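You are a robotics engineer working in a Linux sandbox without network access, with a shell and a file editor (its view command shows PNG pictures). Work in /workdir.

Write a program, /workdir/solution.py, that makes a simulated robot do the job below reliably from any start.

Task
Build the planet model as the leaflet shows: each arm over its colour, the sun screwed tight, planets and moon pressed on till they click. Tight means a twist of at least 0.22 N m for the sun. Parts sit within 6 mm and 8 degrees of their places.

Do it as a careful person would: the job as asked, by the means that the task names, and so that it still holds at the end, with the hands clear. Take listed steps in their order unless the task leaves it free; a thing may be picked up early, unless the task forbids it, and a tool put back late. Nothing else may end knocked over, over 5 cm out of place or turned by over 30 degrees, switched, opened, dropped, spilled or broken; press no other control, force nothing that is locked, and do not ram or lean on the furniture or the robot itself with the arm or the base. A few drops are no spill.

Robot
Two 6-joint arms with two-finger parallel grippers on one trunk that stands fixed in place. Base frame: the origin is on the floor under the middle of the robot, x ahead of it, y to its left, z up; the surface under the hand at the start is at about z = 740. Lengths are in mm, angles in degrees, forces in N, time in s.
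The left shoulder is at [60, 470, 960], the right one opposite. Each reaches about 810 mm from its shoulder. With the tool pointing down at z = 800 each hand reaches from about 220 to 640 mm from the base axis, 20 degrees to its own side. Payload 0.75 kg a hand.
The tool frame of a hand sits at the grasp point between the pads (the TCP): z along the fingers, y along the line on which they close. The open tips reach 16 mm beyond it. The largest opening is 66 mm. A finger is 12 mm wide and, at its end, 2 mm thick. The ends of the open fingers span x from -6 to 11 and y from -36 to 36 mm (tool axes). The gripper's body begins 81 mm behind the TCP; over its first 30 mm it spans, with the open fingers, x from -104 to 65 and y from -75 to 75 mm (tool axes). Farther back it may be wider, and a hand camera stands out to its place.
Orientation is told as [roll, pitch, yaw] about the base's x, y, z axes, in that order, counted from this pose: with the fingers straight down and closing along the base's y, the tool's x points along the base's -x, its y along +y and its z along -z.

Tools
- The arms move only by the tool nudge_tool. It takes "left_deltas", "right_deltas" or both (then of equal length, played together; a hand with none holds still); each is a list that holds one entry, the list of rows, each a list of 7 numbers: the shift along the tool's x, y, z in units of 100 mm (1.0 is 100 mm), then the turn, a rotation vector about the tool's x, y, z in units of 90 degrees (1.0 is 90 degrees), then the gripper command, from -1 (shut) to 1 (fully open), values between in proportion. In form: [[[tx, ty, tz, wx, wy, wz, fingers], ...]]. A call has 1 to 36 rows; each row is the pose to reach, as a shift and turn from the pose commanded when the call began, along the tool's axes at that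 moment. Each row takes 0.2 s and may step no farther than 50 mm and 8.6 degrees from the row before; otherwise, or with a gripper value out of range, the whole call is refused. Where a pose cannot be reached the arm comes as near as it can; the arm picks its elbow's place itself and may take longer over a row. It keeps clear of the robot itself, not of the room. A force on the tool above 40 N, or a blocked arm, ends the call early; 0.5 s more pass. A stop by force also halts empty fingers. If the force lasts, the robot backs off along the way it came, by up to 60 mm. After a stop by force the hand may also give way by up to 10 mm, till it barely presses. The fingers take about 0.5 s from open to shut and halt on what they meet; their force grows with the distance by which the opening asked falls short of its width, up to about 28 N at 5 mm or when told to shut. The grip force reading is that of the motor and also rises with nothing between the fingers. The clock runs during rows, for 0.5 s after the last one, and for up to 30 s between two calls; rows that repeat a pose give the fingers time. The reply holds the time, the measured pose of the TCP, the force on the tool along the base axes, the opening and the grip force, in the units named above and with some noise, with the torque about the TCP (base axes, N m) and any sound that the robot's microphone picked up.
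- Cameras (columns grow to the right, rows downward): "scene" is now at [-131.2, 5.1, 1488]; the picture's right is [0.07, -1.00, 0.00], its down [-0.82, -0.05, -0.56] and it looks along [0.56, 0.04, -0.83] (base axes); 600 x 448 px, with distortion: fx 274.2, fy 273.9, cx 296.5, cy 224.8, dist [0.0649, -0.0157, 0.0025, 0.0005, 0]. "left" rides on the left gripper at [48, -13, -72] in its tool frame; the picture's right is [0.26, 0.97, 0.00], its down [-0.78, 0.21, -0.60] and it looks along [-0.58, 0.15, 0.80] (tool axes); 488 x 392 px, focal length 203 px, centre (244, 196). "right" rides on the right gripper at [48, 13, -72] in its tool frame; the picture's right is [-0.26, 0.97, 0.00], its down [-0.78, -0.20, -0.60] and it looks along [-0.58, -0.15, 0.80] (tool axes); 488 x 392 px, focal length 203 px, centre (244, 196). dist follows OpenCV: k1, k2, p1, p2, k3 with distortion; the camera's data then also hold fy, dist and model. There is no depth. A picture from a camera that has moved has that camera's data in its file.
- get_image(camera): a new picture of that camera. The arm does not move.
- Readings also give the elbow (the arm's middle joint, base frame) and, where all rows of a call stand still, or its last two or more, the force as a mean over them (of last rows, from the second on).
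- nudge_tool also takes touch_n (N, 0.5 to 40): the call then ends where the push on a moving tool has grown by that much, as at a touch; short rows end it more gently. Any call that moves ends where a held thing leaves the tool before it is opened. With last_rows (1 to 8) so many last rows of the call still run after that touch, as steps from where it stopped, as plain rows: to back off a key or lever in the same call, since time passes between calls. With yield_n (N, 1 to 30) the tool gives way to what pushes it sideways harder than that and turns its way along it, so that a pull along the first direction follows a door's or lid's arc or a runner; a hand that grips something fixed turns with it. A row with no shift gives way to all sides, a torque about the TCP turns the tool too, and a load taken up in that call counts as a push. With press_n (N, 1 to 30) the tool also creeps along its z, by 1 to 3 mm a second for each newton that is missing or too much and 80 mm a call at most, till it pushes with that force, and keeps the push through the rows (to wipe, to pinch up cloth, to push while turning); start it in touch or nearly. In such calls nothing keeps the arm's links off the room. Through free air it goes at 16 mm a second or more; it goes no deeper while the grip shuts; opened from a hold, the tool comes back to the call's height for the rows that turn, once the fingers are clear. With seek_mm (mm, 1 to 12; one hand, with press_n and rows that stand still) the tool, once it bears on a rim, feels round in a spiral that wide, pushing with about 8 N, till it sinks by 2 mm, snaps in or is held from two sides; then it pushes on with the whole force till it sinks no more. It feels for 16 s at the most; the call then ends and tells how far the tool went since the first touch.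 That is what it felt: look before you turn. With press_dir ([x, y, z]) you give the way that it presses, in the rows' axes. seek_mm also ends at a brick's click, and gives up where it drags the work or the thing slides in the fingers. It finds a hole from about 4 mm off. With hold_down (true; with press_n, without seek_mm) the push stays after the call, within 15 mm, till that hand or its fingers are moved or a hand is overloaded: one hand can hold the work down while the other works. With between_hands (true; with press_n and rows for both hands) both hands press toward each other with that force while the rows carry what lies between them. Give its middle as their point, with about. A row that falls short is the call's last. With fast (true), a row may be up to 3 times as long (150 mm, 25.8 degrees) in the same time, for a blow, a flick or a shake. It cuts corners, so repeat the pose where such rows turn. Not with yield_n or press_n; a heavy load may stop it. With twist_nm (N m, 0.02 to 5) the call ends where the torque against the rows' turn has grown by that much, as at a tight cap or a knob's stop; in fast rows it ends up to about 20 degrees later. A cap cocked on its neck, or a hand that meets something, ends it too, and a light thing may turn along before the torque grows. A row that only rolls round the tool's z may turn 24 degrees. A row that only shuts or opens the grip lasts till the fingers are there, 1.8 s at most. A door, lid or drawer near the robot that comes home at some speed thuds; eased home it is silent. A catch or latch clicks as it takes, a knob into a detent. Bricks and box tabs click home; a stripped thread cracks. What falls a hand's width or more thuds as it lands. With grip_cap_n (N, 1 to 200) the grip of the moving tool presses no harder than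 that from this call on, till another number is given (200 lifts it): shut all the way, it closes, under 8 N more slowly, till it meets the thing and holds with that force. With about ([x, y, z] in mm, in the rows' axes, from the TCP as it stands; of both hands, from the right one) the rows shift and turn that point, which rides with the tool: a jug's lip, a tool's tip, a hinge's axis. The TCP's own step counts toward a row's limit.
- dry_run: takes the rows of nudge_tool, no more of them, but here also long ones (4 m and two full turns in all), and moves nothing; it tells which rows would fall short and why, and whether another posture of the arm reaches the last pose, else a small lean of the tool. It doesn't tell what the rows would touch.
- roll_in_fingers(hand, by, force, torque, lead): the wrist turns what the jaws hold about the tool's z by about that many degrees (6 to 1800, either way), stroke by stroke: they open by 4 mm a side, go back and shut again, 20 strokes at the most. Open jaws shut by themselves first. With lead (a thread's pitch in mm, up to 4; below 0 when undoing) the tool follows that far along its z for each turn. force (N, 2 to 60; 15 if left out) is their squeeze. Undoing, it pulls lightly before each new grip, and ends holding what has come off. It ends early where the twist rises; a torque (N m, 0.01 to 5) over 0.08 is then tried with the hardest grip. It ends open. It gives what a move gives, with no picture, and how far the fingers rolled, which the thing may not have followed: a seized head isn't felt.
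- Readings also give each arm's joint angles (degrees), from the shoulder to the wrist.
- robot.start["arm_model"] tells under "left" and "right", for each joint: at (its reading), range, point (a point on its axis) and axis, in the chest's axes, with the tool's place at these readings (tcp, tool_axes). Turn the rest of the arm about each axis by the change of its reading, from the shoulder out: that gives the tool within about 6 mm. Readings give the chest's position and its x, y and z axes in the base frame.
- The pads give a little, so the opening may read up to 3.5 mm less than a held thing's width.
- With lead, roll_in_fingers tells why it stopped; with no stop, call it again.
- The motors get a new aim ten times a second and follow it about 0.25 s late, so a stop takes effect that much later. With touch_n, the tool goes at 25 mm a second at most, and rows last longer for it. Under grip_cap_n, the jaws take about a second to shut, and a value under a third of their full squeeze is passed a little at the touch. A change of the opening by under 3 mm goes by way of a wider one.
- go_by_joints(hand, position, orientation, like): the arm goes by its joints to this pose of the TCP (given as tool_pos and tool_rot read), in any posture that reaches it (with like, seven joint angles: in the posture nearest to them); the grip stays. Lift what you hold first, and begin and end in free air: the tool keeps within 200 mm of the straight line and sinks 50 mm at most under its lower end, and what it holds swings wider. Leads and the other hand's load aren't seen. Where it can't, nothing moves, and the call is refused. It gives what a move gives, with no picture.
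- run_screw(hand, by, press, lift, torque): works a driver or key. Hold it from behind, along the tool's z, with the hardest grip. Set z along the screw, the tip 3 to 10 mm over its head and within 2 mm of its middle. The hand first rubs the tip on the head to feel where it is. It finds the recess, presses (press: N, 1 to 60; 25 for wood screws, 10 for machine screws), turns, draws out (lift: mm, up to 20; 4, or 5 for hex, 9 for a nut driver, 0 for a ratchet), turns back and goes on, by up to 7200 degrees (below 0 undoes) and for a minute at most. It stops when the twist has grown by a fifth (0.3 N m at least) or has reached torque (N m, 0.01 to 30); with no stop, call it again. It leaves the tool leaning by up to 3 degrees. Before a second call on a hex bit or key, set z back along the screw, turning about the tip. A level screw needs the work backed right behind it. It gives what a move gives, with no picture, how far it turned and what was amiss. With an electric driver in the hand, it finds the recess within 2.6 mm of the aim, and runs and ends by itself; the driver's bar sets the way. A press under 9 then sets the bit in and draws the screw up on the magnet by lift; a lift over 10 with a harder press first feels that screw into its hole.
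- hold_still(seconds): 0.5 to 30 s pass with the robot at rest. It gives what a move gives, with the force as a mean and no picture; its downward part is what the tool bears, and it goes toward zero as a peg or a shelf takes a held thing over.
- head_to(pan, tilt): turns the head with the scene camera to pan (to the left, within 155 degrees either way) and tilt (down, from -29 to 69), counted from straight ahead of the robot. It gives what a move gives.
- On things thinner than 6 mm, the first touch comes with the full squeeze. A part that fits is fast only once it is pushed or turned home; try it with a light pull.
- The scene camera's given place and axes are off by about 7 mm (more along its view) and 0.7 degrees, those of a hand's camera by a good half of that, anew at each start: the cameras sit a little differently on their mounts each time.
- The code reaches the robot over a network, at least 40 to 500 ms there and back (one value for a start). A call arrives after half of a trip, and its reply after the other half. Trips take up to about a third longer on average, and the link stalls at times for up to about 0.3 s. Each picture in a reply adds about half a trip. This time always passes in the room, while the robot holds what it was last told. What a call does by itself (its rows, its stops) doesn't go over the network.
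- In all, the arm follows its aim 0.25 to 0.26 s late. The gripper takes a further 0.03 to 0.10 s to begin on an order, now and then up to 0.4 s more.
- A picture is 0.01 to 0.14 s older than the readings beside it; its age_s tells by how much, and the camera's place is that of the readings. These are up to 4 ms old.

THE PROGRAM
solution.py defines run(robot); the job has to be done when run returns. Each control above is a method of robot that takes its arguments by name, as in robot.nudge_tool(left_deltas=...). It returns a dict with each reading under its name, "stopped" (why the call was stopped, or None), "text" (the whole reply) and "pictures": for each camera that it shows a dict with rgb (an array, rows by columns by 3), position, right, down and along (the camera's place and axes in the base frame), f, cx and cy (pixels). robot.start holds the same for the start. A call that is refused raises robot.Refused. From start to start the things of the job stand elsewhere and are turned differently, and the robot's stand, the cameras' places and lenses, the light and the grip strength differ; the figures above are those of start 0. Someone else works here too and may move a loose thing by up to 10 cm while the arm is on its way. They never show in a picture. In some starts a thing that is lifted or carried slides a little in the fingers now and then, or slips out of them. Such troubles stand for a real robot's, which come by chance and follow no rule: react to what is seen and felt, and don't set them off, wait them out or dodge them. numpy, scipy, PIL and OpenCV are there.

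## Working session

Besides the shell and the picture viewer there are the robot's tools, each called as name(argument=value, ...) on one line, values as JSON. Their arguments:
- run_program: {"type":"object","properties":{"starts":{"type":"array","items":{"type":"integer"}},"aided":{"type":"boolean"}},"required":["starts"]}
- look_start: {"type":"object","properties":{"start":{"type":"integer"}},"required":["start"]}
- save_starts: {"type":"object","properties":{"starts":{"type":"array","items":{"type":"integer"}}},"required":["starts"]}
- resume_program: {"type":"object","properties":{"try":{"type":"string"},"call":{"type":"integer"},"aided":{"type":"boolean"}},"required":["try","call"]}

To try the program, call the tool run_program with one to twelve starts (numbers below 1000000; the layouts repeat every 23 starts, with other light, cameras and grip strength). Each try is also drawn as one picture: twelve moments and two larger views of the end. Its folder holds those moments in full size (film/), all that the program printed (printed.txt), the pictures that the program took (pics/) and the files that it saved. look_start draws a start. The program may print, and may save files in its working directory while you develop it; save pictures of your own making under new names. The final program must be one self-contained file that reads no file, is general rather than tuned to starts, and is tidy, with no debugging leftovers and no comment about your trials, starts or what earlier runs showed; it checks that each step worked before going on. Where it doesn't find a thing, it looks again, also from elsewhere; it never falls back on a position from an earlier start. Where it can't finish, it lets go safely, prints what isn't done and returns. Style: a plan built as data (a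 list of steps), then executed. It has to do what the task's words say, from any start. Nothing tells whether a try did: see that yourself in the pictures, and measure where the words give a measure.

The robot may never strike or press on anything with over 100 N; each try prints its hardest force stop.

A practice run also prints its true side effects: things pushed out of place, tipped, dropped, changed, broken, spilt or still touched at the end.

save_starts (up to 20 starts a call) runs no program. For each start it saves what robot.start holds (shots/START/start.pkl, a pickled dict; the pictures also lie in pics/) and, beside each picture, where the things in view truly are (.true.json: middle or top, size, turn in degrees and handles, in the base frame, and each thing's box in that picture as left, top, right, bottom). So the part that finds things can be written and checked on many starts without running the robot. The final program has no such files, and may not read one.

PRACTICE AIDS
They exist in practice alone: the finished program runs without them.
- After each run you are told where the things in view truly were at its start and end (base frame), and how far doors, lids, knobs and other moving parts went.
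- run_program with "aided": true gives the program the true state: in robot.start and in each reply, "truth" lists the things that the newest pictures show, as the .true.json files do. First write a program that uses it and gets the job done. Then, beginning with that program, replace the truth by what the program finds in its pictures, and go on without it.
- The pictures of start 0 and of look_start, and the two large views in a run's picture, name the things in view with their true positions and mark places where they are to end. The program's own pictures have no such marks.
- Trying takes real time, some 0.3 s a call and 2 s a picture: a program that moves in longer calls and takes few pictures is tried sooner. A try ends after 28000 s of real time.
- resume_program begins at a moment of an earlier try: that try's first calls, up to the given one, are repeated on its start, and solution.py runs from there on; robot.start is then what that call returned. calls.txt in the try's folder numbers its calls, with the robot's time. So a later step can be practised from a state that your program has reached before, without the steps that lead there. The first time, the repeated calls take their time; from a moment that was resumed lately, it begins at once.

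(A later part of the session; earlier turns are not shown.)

```bash
cd /workdir; ls; wc -l src/*.py; ls runs | tail -20
```

```text
an1.py
an10.py
an11.py
an12.py
an2.py
an3.py
an4.py
an5.py
an6.py
an7.py
an8.py
an9.py
build.sh
cal3.pkl
crop.py
dev
ds.py
fitgmm.py
lay.py
ls_truth.py
mont.py
pics
plot_layouts.py
recal.py
rp.py
runs
shots
sim.py
solution.py
src
start0
sub.py
t1.py
t10.py
t11.py
t12.py
t13.py
t14.py
t15.py
t16.py
t17.py
t18.py
t19.py
t2.py
t20.py
t21.py
t22.py
t23.py
t24.py
t25.py
t26.py
t27.py
t28.py
t29.py
t3.py
t30.py
t31.py
t32.py
t33.py
t34.py
t35.py
t36.py
t37.py
t4.py
t5.py
t6.py
t7.py
t8.py
t9.py
tl.py
v
  167 src/10_geometry.py
  188 src/20_arm.py
  205 src/30_view.py
  103 src/40_parts.py
  147 src/50_world.py
  321 src/55_sight.py
  104 src/60_holds.py
  208 src/70_shop.py
  470 src/80_build.py
   53 src/90_plan.py
 1966 total
022_start25
023_start25
024_start25
025_start25
026_start25
027_start25
028_start25
029_start49
029_start51
029_start56
029_start64
030_start25
031_start70
031_start72
031_start79
031_start80
031_start82
031_start86
031_start87
031_start88
```

```bash
cd /workdir; cat src/10_geometry.py src/20_arm.py
```

```text
"""Builds the planet model from its parts, in the order of the leaflet.

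Both arms calibrate themselves on the star dial, survey the table and slide the
dial to where they reach it from above.  Every part is then looked at, picked
up, brought to its place, felt home and checked.  Lengths are in mm.
"""
import re
from copy import copy
from dataclasses import dataclass, field, replace
from functools import cached_property
from itertools import islice, product

import cv2
import numpy as np
from scipy.optimize import least_squares
from scipy.spatial import ConvexHull, KDTree
from scipy.spatial.distance import cdist
from scipy.spatial.transform import Rotation

rad, deg, norm = np.radians, np.degrees, np.linalg.norm
EX, EY, EZ = np.eye(3)


class Trouble(Exception):
    """A step did not go as it should."""


# ----------------------------------------------------------------- geometry

def rot_y(a):
    c, s = np.cos(a), np.sin(a)
    return np.array([[c, 0, s], [0, 1, 0], [-s, 0, c]])


def rot_z(a):
    c, s = np.cos(a), np.sin(a)
    return np.array([[c, -s, 0], [s, c, 0], [0, 0, 1]])


def turn(vector):
    """Rotation matrix of a rotation vector."""
    return cv2.Rodrigues(np.asarray(vector, float))[0]


def turn_vector(matrix):
    return Rotation.from_matrix(matrix).as_rotvec()


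def unit(v):
    return v / np.maximum(norm(v, axis=-1, keepdims=True), 1e-9)


def bearing(v):
    return np.arctan2(v[1], v[0])


def wrap(a):
    return (a + np.pi) % (2 * np.pi) - np.pi


def aligning(a, b):
    """The shortest rotation that takes the direction a to b."""
    axis = np.cross(a, b)
    return turn(unit(axis) * np.arctan2(norm(axis), np.dot(a, b)))


class Pose:
    """A rigid placement: position p and rotation R."""

    def __init__(self, p=(0, 0, 0), R=np.eye(3)):
        self.p, self.R = np.array(p, float), R

    def __matmul__(self, other):
        return Pose(self.p + self.R @ other.p, self.R @ other.R)

    def __call__(self, points):
        return np.asarray(points, float) @ self.R.T + self.p

    def __add__(self, shift):
        return Pose(self.p + shift, self.R)

    def __sub__(self, shift):
        return Pose(self.p - shift, self.R)

    def carry(self, balls):
        """Places balls given as rows of x, y, z and radius."""
        balls = np.array(balls, float)
        return np.c_[self(balls[:, :3]), balls[:, 3]]

    def inverse(self):
        return Pose(-self.R.T @ self.p, self.R.T)

    @property
    def yaw(self):
        return bearing(self.R[:, 0])

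    @property
    def tilt(self):
        return np.arccos(np.clip(self.R[2, 2], -1, 1))


FINGERS_DOWN = np.diag([-1., 1, -1])


def leaning(azimuth, lean):
    """Tool rotation with a level closing line; the fingers point toward azimuth by lean."""
    return rot_z(azimuth) @ rot_y(-lean) @ FINGERS_DOWN


# --------------------------------------------------------------- kinematics
# Joints: waist, shoulder, elbow, forearm roll, wrist pitch, tool roll.

SHOULDER = {'left': (60, 470, 960), 'right': (60, -470, 960)}
UPPER_ARM, FOREARM, HAND = np.array([60., 0, 300]), 300., 199.7
WRIST_REACH, WRIST_LIMIT = 592., 600.
JOINT_LOW, JOINT_HIGH = rad([[-120, -80, 20, -165, 6, -168], [120, 69.2, 165, 165, 121, 168]])
JOINT_SCALE = np.array([550., 550, 420, 200, 200, 130])      # mm of motion for a radian
STIFFNESS = deg([2.7, 4.6, 5.6, .82, 1.8, .18])              # N m for a radian


class Linkage:
    """The kinematics of an arm whose shoulder has the pose base."""

    def __init__(self, base):
        self.base = base

    def chain(self, q):
        """Tool pose, and a point and the axis of every joint."""
        waist = self.base.R @ rot_z(q[0])
        upper = waist @ rot_y(q[1])
        fore = upper @ rot_y(q[2])
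        rolled = fore @ rot_z(q[3])
        pitched = rolled @ rot_y(q[4])
        elbow = self.base.p + upper @ UPPER_ARM
        wrist = elbow + fore[:, 2] * FOREARM
        tool = Pose(wrist + pitched[:, 2] * HAND, pitched @ rot_z(q[5]))
        return (tool, [self.base.p] * 2 + [elbow] + [wrist] * 3,
                [waist[:, 2], waist[:, 1], waist[:, 1], fore[:, 2], rolled[:, 1], pitched[:, 2]])

    def forward(self, q):
        return self.chain(q)[0]

    def jacobian(self, q):
        """Metres and radians of the tool for each radian of a joint."""
        tool, points, axes = self.chain(q)
        return np.vstack([np.cross(axes, tool.p - points).T / 1000, np.transpose(axes)])

    def inverse(self, tool):
        tool = self.base.inverse() @ tool
        w = tool.p - tool.R[:, 2] * HAND
        upper, offset = norm(UPPER_ARM), np.arctan2(UPPER_ARM[0], UPPER_ARM[2])
        bend = np.arccos(np.clip((w @ w - upper ** 2 - FOREARM ** 2) / (2 * upper * FOREARM), -1, 1))
        shoulder = (np.arctan2(norm(w[:2]), w[2]) - offset
                    - np.arctan2(FOREARM * np.sin(bend), upper + FOREARM * np.cos(bend)))
        m = (rot_z(bearing(w)) @ rot_y(shoulder + bend + offset)).T @ tool.R
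        return np.array([bearing(w), shoulder, bend + offset, np.arctan2(m[1, 2], m[0, 2]),
                         np.arccos(np.clip(m[2, 2], -1, 1)), np.arctan2(m[2, 1], -m[2, 0])])

    def stretch(self, tool):
        return norm(tool.p - tool.R[:, 2] * HAND - self.base.p)

    def reach(self, tool, easily=False):
        """The joints for a tool pose, or None if it lies outside the arm's range."""
        if self.stretch(tool) > (WRIST_REACH if easily else WRIST_LIMIT):
            return None
        q = self.inverse(tool)
        return q if np.all(q > JOINT_LOW) and np.all(q < JOINT_HIGH) and q[4] > easily * rad(14) else None


# ------------------------------------------------------------------ one arm

FULL_OPENING = 66.
EASING = (15, 10.5, 6.8, 3.8, 1.8, .6, 0)       # the heights through which a dip comes down


def read_tool(reply, side):
    turned = Rotation.from_euler('xyz', reply[side + '_tool_rot'], degrees=True).as_matrix()
    return Pose(reply[side + '_tool_pos'], turned @ FINGERS_DOWN)


def read_camera(picture):
    axes = np.array([picture['right'], picture['down'], picture['along']], float).T
    return Pose(picture['position'], Rotation.from_matrix(axes).as_matrix())


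class Arm(Linkage):
    """Moves one arm in true joint angles, making up for offsets, sag and friction."""

    SETTLED = rad([.03, .04, .05, .07, .07, .25])

    def __init__(self, robot, side):
        super().__init__(Pose(SHOULDER[side]))
        self.nominal = Linkage(self.base)
        self.robot, self.side, self.reply = robot, side, robot.start
        tool = read_tool(robot.start, side)
        self.given_mount = tool.inverse() @ read_camera(robot.start['pictures'][side])
        self.mount = self.given_mount
        self.offset = np.zeros(6)
        self.command = self.nominal.inverse(tool)
        self.slope = np.zeros(6)            # the joints' change for each mm of the last dip
        self.opening = FULL_OPENING
        self.lost = False
        self.snapped = False                # whether the last sound was of something snapping on
        self.load = self.held = None        # the part in the fingers and its pose in the tool's frame
        self.woods, self.last_view = [], None

    @property
    def q(self):
        return self.nominal.inverse(read_tool(self.reply, self.side)) + self.offset

    @property
    def tool(self):
        return self.forward(self.q)

    @property
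    def width(self):
        return self.reply[self.side + '_gripper_width']

    @property
    def fingers(self):
        return float(2 * self.opening / FULL_OPENING - 1)

    @property
    def force(self):
        return np.array(self.reply[self.side + '_ft_force'])

    @property
    def twist(self):
        """The torque with which the tool turns things clockwise, seen from above."""
        return self.reply[self.side + '_torque'][2]

    def lead(self, q):
        """How far the joints' commands must lead them when they move down and up their scales."""
        tool, points, _ = self.chain(q)
        lever = norm((.55 * points[3] + .45 * tool.p - self.base.p)[:2]) / 100
        return rad([[-.17, .06 - .37 * lever, -.4, -.15, -.4, -.25], [.12, 1.3 - .16 * lever, .55, .35, .15, .2]])

    def play(self, rows, command):
        """Plays rows that end at a command; after an early end the command is no longer known."""
        reply = self.robot.nudge_tool(**{self.side + '_deltas': [[[*map(float, row), self.fingers] for row in rows]]})
        self.reply, self.command = reply, command
        for word in re.findall('snap|pop', reply.get('heard') or ''):
            self.snapped = word == 'snap'
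        if reply['stopped'] or 'out of reach' in reply['text']:
            self.lost = True
            self.command = self.bearing_down(0)
            raise Trouble(f'the {self.side} arm stopped early ({reply["stopped"] or "out of reach"})')

    def resume(self):
        """Makes the commanded pose known again, by swaying all joints to and fro in free air."""
        middle, self.lost = self.q, False
        for k in range(1, 5):
            goal = middle + (-1) ** k * rad(4)
            self.follow([goal], hold=1)
            self.command = self.command + (self.q - goal) / k

    def send(self, commands, hold=0, step=46.):
        """Plays commanded joint vectors, split into rows of a permitted size."""
        rows, last = [], self.command
        for command in commands:
            for n in range(1, 200):
                qs = np.linspace(last, command, n + 1)
                poses = [self.nominal.forward(q) for q in qs]
                if all(norm(a.p - b.p) < step and np.trace(a.R.T @ b.R) > 1 + 2 * np.cos(rad(8.4))
                       for a, b in zip(poses, poses[1:])):
                    break
            rows += list(zip(qs[1:], poses[1:]))
            last = command
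        rows += [(last, self.nominal.forward(last))] * hold
        while rows:
            origin, deltas = self.nominal.forward(self.command).inverse(), []
            while rows and len(deltas) < 36:
                move = origin @ rows[0][1]
                if deltas and np.trace(move.R) < -.9:
                    break
                deltas.append([*move.p / 100, *deg(turn_vector(move.R)) / 90])
                last = rows.pop(0)[0]
            self.play(deltas, last)

    def follow(self, qs, force=None, **options):
        """Goes through true joint vectors; force is what the tool is to put on its surroundings."""
        at, commands = self.q, []
        command = np.clip(self.command, *(at - self.offset + self.lead(at)))
        for q in qs:
            moves = abs(q - at) > self.SETTLED
            command = np.where(moves, q - self.offset + np.where(q > at, *self.lead(q)[::-1]), command)
            at = np.where(moves, q, at)
            commands.append(command + self.give(q, force))
        self.send(commands, **options)

    def give(self, q, force):
        """How far the joints' commands must lead for the tool to push with a force."""
        return 0 if force is None else self.jacobian(q)[:3].T @ force / STIFFNESS

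    def glide(self, goal, pace=12., **options):
        """Goes to a tool pose along a straight line, by pace mm a row."""
        start = self.tool
        spin = turn_vector(goal.R @ start.R.T)
        shares = np.linspace(0, 1, 2 + int(max(norm(goal.p - start.p), 150 * norm(spin)) / pace))[1:]
        self.follow([np.clip(self.inverse(Pose(start.p + (goal.p - start.p) * s, turn(spin * s) @ start.R)),
                             JOINT_LOW - .05, JOINT_HIGH + .02) for s in shares], **options)

    def dip(self, goal):
        """Comes straight down to a pose from a little above it; returns by how much it missed.

        Every joint runs one way from the start, so that its friction is the same each time.
        """
        q = self.inverse(goal)
        shifts, above = self.jacobian(q)[:3], self.inverse(goal + EZ * EASING[0]) - q
        for joint, angle, others in ((0, min(rad(.6), q[4] / 40), [3]), (2, rad(.8) * np.sign(above[2]), [1, 4])):
            above[joint] += angle
            above[others] -= np.linalg.lstsq(shifts[:, others], shifts[:, joint] * angle, rcond=None)[0]
        low = q - self.offset + np.where(above < 0, *self.lead(q)[::-1])
        top = q + above - self.offset + np.where(above < 0, *self.lead(q))
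        self.slope = above / EASING[0]
        self.send([top, top] + [low + self.slope * height for height in EASING[1:]], hold=1)
        return self.tool.p - goal.p

    def sink(self, depth, push=0.):
        """Carries the last dip on by some depth, then pushes down harder by some force."""
        steps = [self.command - self.slope * d for d in np.linspace(0, depth, 2 + int(abs(depth) / 1.2))[1:]]
        self.send(steps + [steps[-1] + self.give(self.q, -EZ * push * s) for s in (.5, 1) if push], hold=1)

    def lower(self, height, push):
        """Carries the last dip on till the tool is down at a height or bears harder by some force."""
        idle = self.force[2]
        for _ in range(int((self.tool.p[2] - height + 8) / 2.5)):
            self.sink(np.clip(self.tool.p[2] - height + .5, 1.2, 2.5))
            log('     lower', self.tool.p[2] - height, self.force, self.snapped)
            if self.tool.p[2] < height + .3 or self.force[2] - idle > push or self.snapped:
                break

    def bearing_down(self, push):
        """The command that leaves the arm where it is, pushing down on what it touches."""
        give, (down, up) = self.give(self.q, -EZ * push), self.lead(self.q)
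        return self.q - self.offset + give + (up + down) / 2 + np.tanh(give / rad(.1)) * (up - down) / 2

    def roll_to(self, angle):
        """Turns the last joint alone, keeping whatever push the command holds."""
        turns = np.linspace(0, angle - self.offset[5] - self.command[5], 2 + int(abs(angle - self.q[5]) / rad(18)))
        rows = [[0, 0, 0, 0, 0, deg(a) / 90] for a in turns[1:]]
        self.play(rows + rows[-1:], self.command + np.eye(6)[5] * turns[-1])

    def relax(self):
        """Takes away whatever push the command still holds."""
        self.send([self.bearing_down(0)])

    def grip(self, opening):
        self.opening = np.clip(opening, 0, FULL_OPENING)
        self.send([], hold=2)

    def view(self):
        picture = self.robot.get_image(camera=self.side)['pictures'][self.side]
        self.last_view = View(picture, self)
        return self.last_view
```

```bash
cd /workdir; cat src/30_view.py src/40_parts.py src/50_world.py
```

```text
# ----------------------------------------------------------------- pictures

TABLE = 740.
WOOD = np.array([170., 125, 75])


class View:
    """A picture with its camera; colours are scaled so that the table looks alike in all."""

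    def __init__(self, picture, arm=None):
        self.arm, self.read = arm, arm and arm.q - arm.offset
        self.focal = np.array([picture['f'], picture.get('fy', picture['f'])], float)
        self.centre = np.array([picture['cx'], picture['cy']], float)
        self.dist = picture.get('dist')
        self.pose = read_camera(picture)
        self.width = arm.width if arm else None
        self.locate()
        self.raw = np.asarray(picture['rgb'])
        woods = arm.woods if arm else []
        if len(woods) < 20:
            woods.append(self.wood_colour())
        self.gain = (WOOD / np.median(woods, 0)).astype('f4')

    def colours(self, uv, how=cv2.INTER_LINEAR):
        return sample(self.raw, uv, how) * self.gain

    def riding(self, frame):
        """This view with its camera told in another frame."""
        view = copy(self)
        view.pose = frame.inverse() @ self.pose
        return view

    def shows(self, points):
        uv = self.project(points)
        u, v = np.moveaxis(np.where(self.inside(uv)[..., None], uv, 0).astype(int), -1, 0)
        return (u > 0) & (self.free[v, u] > 0) & ((points - self.pose.p) @ self.pose.R[:, 2] > 15)

    def locate(self):
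        if self.arm:
            self.tool = self.arm.forward(self.read + self.arm.offset)
            self.pose = self.tool @ self.arm.mount

    def project(self, points, pose=None):
        pose = pose or self.pose
        local = (points - pose.p) @ pose.R
        xy = np.clip(local[..., :2] / np.maximum(local[..., 2:], 1), -2, 2)
        if self.dist is not None:
            k1, k2, p1, p2, _ = self.dist
            x, y, r2 = xy[..., :1], xy[..., 1:], np.minimum((xy * xy).sum(-1, keepdims=True), 3)
            xy = xy * (1 + k1 * r2 + k2 * r2 * r2) + np.concatenate(
                [2 * p1 * x * y + p2 * (r2 + 2 * x * x), p1 * (r2 + 2 * y * y) + 2 * p2 * x * y], -1)
        return xy * self.focal + self.centre

    def inside(self, uv, margin=2):
        return np.all((uv >= margin) & (uv < np.array(self.raw.shape[1::-1]) - margin), -1)

    def wood_colour(self):
        uv = self.project(table_grid(230, 760, -600, 600, 8)).reshape(-1, 2)
        u, v = uv[self.inside(uv)].astype(int).T
        seen = self.raw[v, u].astype(float) + 1
        seen = seen[(seen[:, 0] > 1.35 * seen[:, 2]) & (seen[:, 0] > seen[:, 1]) & (seen[:, 0] > 60)]
        return np.median(seen, 0) if len(seen) > 30 else WOOD

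    @cached_property
    def free(self):
        """The pixels that the hand's own fingers do not cover."""
        mask = np.ones(self.raw.shape[:2], 'u1')
        for points in finger_points(FINGER_OUTLINE, self.width) if self.arm else ():
            local = self.arm.mount.inverse()(points)
            local = local[local[:, 2] > 6]
            outline = cv2.convexHull((local[:, :2] / local[:, 2:] * self.focal + self.centre).astype('i4'))
            cv2.fillConvexPoly(mask, outline, 0)
        return cv2.erode(mask, np.ones((3, 3)), iterations=2)

    def bare_wood(self):
        red, green, blue = np.log(cv2.GaussianBlur(self.raw * self.gain, (0, 0), 1) + 2).transpose(2, 0, 1)
        warm = green - blue
        wood = (warm > .27) & (warm < .95) & (abs(red - green - .6 * warm) < .13) & (green > np.log(35))
        return cv2.morphologyEx(wood.astype('u1'), cv2.MORPH_OPEN, np.ones((5, 5))) > 0


def table_grid(x0, x1, y0, y1, step, z=TABLE):
    x, y = np.meshgrid(np.arange(x0, x1, step), np.arange(y0, y1, step))
    return np.dstack([x, y, np.full(x.shape, z)])


def sample(image, uv, how=cv2.INTER_LINEAR):
    return cv2.remap(image, uv[..., 0].astype('f4'), uv[..., 1].astype('f4'), how)


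# ----------------------------------------------------------------- the dial
# Its frame lies in the middle of its face, with x along the green arrow.

FACE = 20.5
ARROWS = ('green', 'yellow', 'red', 'grey', 'orange', 'blue')
ARROW_COLOURS = np.array([[90., 170, 100], [230, 190, 50], [200, 50, 45],
                          [130, 130, 135], [225, 130, 60], [50, 100, 190]])
FACE_COLOUR = np.array([50., 52, 80])
ARROW_SHAPE = np.array([[81.6, 0, 0], [35.7, 11.25, 0], [45.6, 0, 0], [35.7, -11.25, 0]])


def arrow_edges():
    """Points on the arrows' outlines, with their outward normals and the arrow's number."""
    spans = (np.linspace(.2, .9, 10), np.linspace(.3, .7, 3), np.linspace(.3, .7, 3), np.linspace(.1, .8, 10))
    edges = [(a + (b - a) * s, np.cross(unit(b - a), EZ))
             for a, b, span in zip(ARROW_SHAPE, np.roll(ARROW_SHAPE, -1, 0), spans) for s in span]
    turned = np.concatenate([np.array(edges) @ rot_z(k * np.pi / 3).T for k in range(6)])
    return turned[:, 0], turned[:, 1], np.repeat(np.arange(6), len(edges))


EDGE_POINTS, EDGE_NORMALS, EDGE_ARROW = arrow_edges()


def spot_dial(view, middle, radius, yaws):
    """Rough pose of the dial near a place, by matching its face; and how well it matches."""
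    def opponents(rgb):
        return np.dstack([rgb[..., 0] - rgb[..., 2], rgb[..., 1] - rgb[..., 0]])

    corner, size = np.array(middle[:2]) - radius - 100, 2 * radius + 200
    grid = table_grid(corner[0], corner[0] + size, corner[1], corner[1] + size, 2, TABLE + FACE)
    flat = opponents(view.colours(view.project(grid)))
    best = (-1, None)
    for yaw in yaws:
        face = np.tile(WOOD.astype('f4'), (100, 100, 1))
        cv2.circle(face, (50, 50), 48, FACE_COLOUR.tolist(), -1)
        for k, colour in enumerate(ARROW_COLOURS):
            shape = (ARROW_SHAPE @ rot_z(yaw + k * np.pi / 3).T)[:, :2] / 2 + 50
            cv2.fillPoly(face, [(shape * 8).astype('i4')], colour.tolist(), shift=3)
        _, score, _, at = cv2.minMaxLoc(cv2.matchTemplate(flat, opponents(face), cv2.TM_CCOEFF_NORMED))
        if score > best[0]:
            best = (score, Pose([*(corner + 100 + 2 * np.array(at)), TABLE + FACE], rot_z(yaw)))
    return best[1], best[0]


def trace_arrows(view, dial, width):
    """Finds the arrows' edges within width pixels of where this dial pose puts them."""
    uv = view.project(dial(EDGE_POINTS))
    along = unit(view.project(dial(EDGE_POINTS + np.cross(EZ, EDGE_NORMALS) * .1)) - uv)
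    out = view.project(dial(EDGE_POINTS + EDGE_NORMALS * .1)) - uv
    out = unit(out - along * (out * along).sum(1, keepdims=True))
    steps = np.arange(-width - 1, width + 1.01, .5)
    strip = view.colours(uv[:, None] + out[:, None] * steps[:, None], cv2.INTER_CUBIC)
    contrast = ARROW_COLOURS[EDGE_ARROW] - FACE_COLOUR
    level = np.einsum('ijk,ik->ij', strip, contrast / (contrast ** 2).sum(1, keepdims=True))
    fall = level[:, :-2] - level[:, 2:]
    fall = fall[:, :-2] / 4 + fall[:, 1:-1] / 2 + fall[:, 2:] / 4
    i, row = np.clip(fall.argmax(1), 1, fall.shape[1] - 2), np.arange(len(uv))
    a, b, c = fall[row, i - 1], fall[row, i], fall[row, i + 1]
    shift = steps[i + 2] + .5 * np.clip(.5 * (a - c) / (a - 2 * b + c - 1e-9), -1, 1)
    found = uv + out * shift[:, None]
    beyond = view.colours((found + 3 * out)[:, None])[:, 0]
    good = (b > .08) & (beyond[:, 2] > beyond[:, 0]) & view.inside(uv, 4)
    return found, out, good


def fit_dial(view, dial, level):
    """Fits the dial to its arrows' edges; returns the pose and how many edge points agree."""
    free = [0, 1, 5] if level else list(range(6))
    for width in (10, 6, 3, 2, 2):
        found, out, good = trace_arrows(view, dial, width)
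        if good.sum() < 15:
            return dial, 0

        def moved(x):
            change = np.zeros(6)
            change[free] = x[1:]
            return Pose(dial.p + change[:3], turn(change[3:] / 100) @ dial.R)

        def misfit(x):
            gaps = ((view.project(moved(x)(EDGE_POINTS)) - found) * out).sum(1)[good] + x[0]
            return np.r_[gaps, 3 * x[0], x[1:] * (.1 if width > 6 else .001)]

        fit = least_squares(misfit, np.zeros(len(free) + 1), loss='cauchy', f_scale=width / 6)
        dial = moved(fit.x)
    return dial, int((abs(fit.fun[:good.sum()]) < .6).sum())


def calibrate(arms, sightings, dials):
    """Fits the arms' joint offsets, camera mounts and bases, and the dial's places, to the sightings.

    A sighting is (view, the dial's pose in the camera, which of the dial's places).
    """
    def unpack(x):
        for arm, y in zip(arms, x[:34].reshape(2, 17)):
            arm.offset = rad(y[:6])
            arm.mount = Pose(arm.given_mount.p + y[6:9], arm.given_mount.R @ turn(rad(y[9:12])))
            arm.base = Pose(arm.nominal.base.p + y[12:15], turn(rad([*y[15:], 0])))
        return [Pose(dial.p + y[:3], rot_z(rad(y[3])) @ dial.R)
                for dial, y in zip(dials, x[34:].reshape(-1, 4))]

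    def misfit(x):
        places, gaps = unpack(x), []
        for view, seen, k in sightings:
            view.locate()
            dial = view.pose @ seen
            twist = dial.R @ places[k].R.T
            gaps += [(dial.p - places[k].p) / .4, deg((twist - twist.T)[[2, 0, 1], [1, 2, 0]] / 2) / .15]
        spread = [3, 2, 2, 4, 2, 3, 8, 8, 8, .6, .6, .6, 3, 3, 3, 1, 1] * 2 + [50, 50, .2, 20] * len(dials)
        return np.concatenate(gaps + [x / spread])

    fit = least_squares(misfit, np.zeros(34 + 4 * len(dials)), loss='soft_l1', f_scale=2)
    gaps = misfit(fit.x)[:6 * len(sightings)]
    return unpack(fit.x), gaps.reshape(-1, 6)


# ---------------------------------------------------------------- the parts

def box(x, y, z):
    return np.array([[a, b, c] for a in x for b in y for c in z], float)


def prism(radius, low, high, sides=20, x=0.):
    a = (np.arange(sides) + .5) * 2 * np.pi / sides
    return np.array([[x + radius * np.cos(t), radius * np.sin(t), z] for t in a for z in (low, high)])


def beads(a, b, radius):
    line = np.linspace(a, b, 2 + int(norm(np.subtract(b, a)) / (1.5 * radius)))
    return np.c_[line, np.full(len(line), radius)]


def bead_ring(radius, z, size, count):
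    return np.c_[prism(radius, z, z, count)[::2], np.full(count, size)]


@dataclass(eq=False)
class Part:
    name: str
    kind: str
    paint: str
    solids: list            # convex point sets that show the paint; a number is a ball's radius
    balls: np.ndarray       # balls that stand for it as an obstacle
    radius: float
    foot: float = 0         # height of its origin when it stands upright
    hole: np.ndarray = None     # the upper rim of its bore
    pins: tuple = ()        # (distance from the hub, height) of an arm's pins
    pose: Pose = None
    fitted: bool = False

    @property
    def spots(self):
        """Points at which its paint shows."""
        if self.foot:
            return np.vstack([rim(self.radius * .6, z * self.radius, 4) for z in (-.3, .3)])
        return self.balls[self.balls[:, 2] < 8, :3]

    @property
    def lying(self):
        return bool(self.pose.tilt > .3)

    @cached_property
    def rests(self):
        """(tilt, height of the middle) for each way in which a ball with a socket lies on its side."""
        tilts = rad(np.arange(30, 150))
        down = np.array([np.sin(tilts), 0 * tilts, -np.cos(tilts)])
        heights = np.maximum((np.vstack(self.solids[1:]) @ down).max(0), self.radius)
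        falls = np.diff(heights - 3 * np.cos(tilts)) < 0
        return [(tilts[k], heights[k]) for k in 1 + np.flatnonzero(falls[:-1] & ~falls[1:])]

    def placed_balls(self, pose=None):
        return (pose or self.pose).carry(self.balls)


HUB_HEIGHT, HUB_FLATS, SOCKET, STUD = 12., 21.6, 8., 7.
BOARD, RING_STAND = 6., 15.
FLANGE_TOP, POST_TOP, SUN_SEAT, STUD_TOP = 8., 90.5, 93.5, 103.5      # above the dial's face
# The boards' half sizes and their pegs as balls; the ring's stand is in the middle of the second.
BOARDS = (((119, 129), [(-85, y, 8, 4.5) for y in range(-100, 101, 40)] + [(72, 100, 8, 4.5)]),
          ((125, 125), [(x, y, 10, 2) for x in (-75, 0, 75) for y in (-75, 0, 75)]))


def rim(radius, z, sides=20):
    return prism(radius, z, z, sides)[::2]


def arm_part(colour, *pins):
    """Origin under the middle of the hub, x along the bar."""
    end = max(x for x, _ in pins) + 6
    cuts = np.linspace(10, end, 2 + int(end / 60))
    solids = [prism(12.5, 0, HUB_HEIGHT, 6)] + [box(x, (-5, 5), (0, 4)) for x in zip(cuts, cuts[1:])]
    balls = [bead_ring(6.5, 6, 6, 6), beads((16, 0, 4), (end - 4, 0, 4), 4)]
    balls += [beads((x, 0, 8), (x, 0, height - 4), 4) for x, height in pins]
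    return Part(colour + ' arm', 'arm', colour, solids, np.vstack(balls), HUB_FLATS / 2,
                hole=rim(5.9, HUB_HEIGHT, 6), pins=pins)


def ball_part(name, radius, paint=None, kind='planet', stem=(4.5, SOCKET), ledge=0):
    """Origin in the middle of the ball, with the socket or stem below it."""
    foot = radius + stem[1]
    solids = [radius, prism(stem[0], -foot, 0)] + [prism(ledge, -2, 0)] * bool(ledge)
    balls = [[0, 0, 0, radius], [0, 0, stem[0] - foot, stem[0]]]
    balls += list(bead_ring(ledge - 3, -1, 3, 16)) * bool(ledge)
    return Part(name, kind, paint or name.split()[0], solids, np.array(balls, float), radius, foot)


def make_parts():
    parts = [arm_part('yellow', (160, 106)), arm_part('orange', (130, 91)), arm_part('red', (106, 90)),
             arm_part('blue', (85, 76), (111, 80)), arm_part('green', (66, 65)), arm_part('grey', (50, 55)),
             ball_part('sun', 25.3, 'gold', 'sun', (7.5, 16)), ball_part('yellow planet', 17, ledge=20),
             ball_part('orange planet', 20), ball_part('red planet', 8.5), ball_part('blue planet', 10.5),
             ball_part('green planet', 10), ball_part('grey planet', 7.5), ball_part('white moon', 6.5),
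             Part('brass collar', 'collar', 'brass', [prism(11, 0, 14)], bead_ring(4, 7, 7, 6), 11,
                  hole=rim(6.1, 14)),
             Part('planet ring', 'ring', 'cream', [prism(29, 0, 4, 32)], bead_ring(26, 2, 3, 30), 29,
                  hole=rim(17.4, 4, 32))]
    return {part.name: part for part in parts}


# ------------------------------------------------------- room to move about

def convex(corners):
    """Half-spaces and surface points of the hull of some corners."""
    hull = ConvexHull(corners)
    planes = np.unique(hull.equations.round(4), axis=0)
    ends = hull.points[hull.simplices]
    points = [a + (b - a) * s for a, b in zip(ends.reshape(-1, 3), np.roll(ends, 1, 1).reshape(-1, 3))
              for s in np.linspace(0, 1, 2 + int(norm(b - a) / 22))]
    return planes, np.unique(np.round(points, 1), axis=0)


# A finger, with y counted outward from its pad, and the rest of the hand.
FINGER = convex(np.vstack([box((-2.5, 7.5), (0, 2.5), (16.3,)), box((-20, 25), (0, 28), (-35,)),
                           box((-25, 31), (0, 30), (-52,)), box((-25, 30), (10, 32), (-81,))]))
FINGER_OUTLINE = convex(np.vstack([box((-2.5, 7.5), (0, 2.5), (16.3,)), box((-9, 11), (0,), (-14,)),
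                                   box((-16, 13), (0,), (-45,)), box((-20, 25), (16, 28), (-35,)),
                                   box((-25, 31), (16, 30), (-52,)), box((-25, 30), (16, 32), (-81,))]))[1]
PAD_MIDDLE = 2.5
HAND_BODY = [convex(b) for b in (box((-32, 24), (-75, 75), (-110, -81)),
                                 np.vstack([box((38, 57), (-25, 25), (-65,)), box((24, 68), (-25, 25), (-100, -82))]),
                                 box((-104, -32), (-30, 30), (-150, -85)),
                                 box((-35, 35), (-35, 35), (-230, -110)))]
BODY_POINTS = np.vstack([points for _, points in HAND_BODY])


def finger_points(points, opening):
    one = points + EY * opening / 2
    return one, one * [1, -1, 1]


def depth_outside(points, planes):
    return (points @ planes[:, :3].T + planes[:, 3]).max(-1)


class Floor:
    """A height map of whatever lies on the table."""

    X0, X1, Y0, Y1, CELL = 100., 1000., -800., 800., 2.5

    def __init__(self):
        self.grid = table_grid(self.X0, self.X1, self.Y0, self.Y1, self.CELL)
        self.height = self.grid[..., 2].copy()

    def cells(self, points):
        cell = np.round((np.asarray(points)[..., :2] - [self.X0, self.Y0]) / self.CELL).astype('i4')
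        return np.clip(cell, 0, np.array(self.height.shape[::-1], 'i4') - 1)

    def __call__(self, points):
        cell = self.cells(points)
        return self.height[cell[..., 1], cell[..., 0]]

    def lay(self, points):
        """Sets the ground under a convex shape to the shape's top."""
        cv2.fillConvexPoly(self.height, cv2.convexHull(self.cells(points)), float(points[:, 2].max()))

    def under(self, other):
        """This ground with another height map on top of it."""
        floor = copy(self)
        floor.height = np.maximum(self.height, other)
        return floor


def clutter_heights(scene, floor, dial):
    """How high the big things about may be: up to where the scene camera sees wood behind them."""
    ground = floor.grid[::4, ::4]
    levels = np.arange(0, 340, 10.)
    uv = scene.project(ground[:, :, None] + levels[:, None] * EZ)
    u, v = np.where(scene.inside(uv)[..., None], uv, 0).astype(int).transpose(3, 0, 1, 2)
    clear = scene.bare_wood()[v, u] & (u > 0)
    heights = np.where(clear.any(-1), levels[clear.argmax(-1)], levels[-1])
    heights[norm(ground[..., :2] - dial.p[:2], axis=-1) < 125] = 0
    heights[ground[..., 0] < 260] = 0
    heights = cv2.morphologyEx(heights, cv2.MORPH_OPEN, np.ones((5, 5)))
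    heights = cv2.dilate(cv2.morphologyEx(heights, cv2.MORPH_CLOSE, np.ones((5, 5))), np.ones((2, 2)))
    return TABLE + cv2.resize(heights, floor.height.shape[::-1], interpolation=cv2.INTER_NEAREST)


class Room:
    """Obstacles as a height map and balls (x, y, z, radius)."""

    def __init__(self, floor, balls):
        self.floor, self.balls = floor, balls

    def hand_gaps(self, tool, opening):
        """Clearance of a hand from the floor and from the balls."""
        points = tool(np.vstack([*finger_points(FINGER[1], opening), BODY_POINTS]))
        low = (points[:, 2] - self.floor(points)).min()
        local = tool.inverse()(self.balls[:, :3])
        near = norm(local + EZ * 90, axis=1) < 190
        if not near.any():
            return low, 50.
        local, radii = local[near], self.balls[near, 3]
        mirrored = np.c_[local[:, 0], abs(local[:, 1]) - opening / 2, local[:, 2]]
        gaps = [depth_outside(mirrored, FINGER[0])] + [depth_outside(local, p) for p, _ in HAND_BODY]
        return low, (np.min(gaps, 0) - radii).min()

    def ball_gaps(self, balls):
        low = (balls[:, 2] - balls[:, 3] - self.floor(balls)).min()
        return low, (cdist(balls[:, :3], self.balls[:, :3]) - balls[:, 3:] - self.balls[:, 3]).min()

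    def clearance(self, arm, q, opening, load=None):
        """Least clearance of hand, forearm and a load given as balls in the tool's frame."""
        tool, points, _ = arm.chain(q)
        balls = np.c_[np.linspace(points[2], points[3], 6), np.full(6, 45.)]
        if load is not None:
            balls = np.vstack([balls, tool.carry(load)])
        return min(*self.hand_gaps(tool, opening), *self.ball_gaps(balls))

    def route(self, arm, start, goal, opening, load=None, margin=22.):
        """Joint vectors from start to goal along the lowest way that passes over everything."""
        ends = [self.clearance(arm, q, opening, load) - 2 for q in (start, goal)]
        best, best_legs = -15, None
        for height in (0, 820, 860, 900, 940, 980, 1030, 1090):
            for pulls in ((0, 0), (.6, .6), (0, .6), (.6, 0)):
                legs = [start, *raised(arm, start, height, pulls[0]), *raised(arm, goal, height, pulls[1])[::-1], goal]
                spare = np.inf
                for q in np.vstack([np.linspace(a, b, 2 + int(abs((b - a) * JOINT_SCALE).max() / 14))
                                    for a, b in zip(legs, legs[1:])]):
                    wanted = min(margin, *(gap + .12 * norm((q - end) * JOINT_SCALE)
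                                           for gap, end in zip(ends, (start, goal))))
                    spare = min(spare, self.clearance(arm, q, opening, load) - wanted)
                    if spare <= best:
                        break
                if spare > best:
                    best, best_legs = spare, legs[1:]
                if best >= 0:
                    return best_legs
        if best_legs is None:
            raise Trouble(f'no free way for the {arm.side} hand')
        return best_legs


def raised(arm, q, height, pull):
    """Joint vectors that lift the tool to a height, drawing it in by pull and as reach demands."""
    tool, steps = arm.forward(q), []
    inward = unit((arm.base.p - tool.p) * [1, 1, 0])
    rise = max(height - tool.p[2], 0)
    for lift in np.linspace(0, rise, 1 + int(np.ceil(rise / 45)))[1:]:
        goal = tool + lift * (EZ + pull * inward)
        wrist = goal.p - goal.R[:, 2] * HAND - arm.base.p
        excess = norm(wrist[:2]) - np.sqrt(max(WRIST_REACH ** 2 - wrist[2] ** 2, 0))
        q = np.clip(arm.inverse(goal + inward * max(excess, 0)), JOINT_LOW, JOINT_HIGH)
        steps.append(q)
    return steps
```

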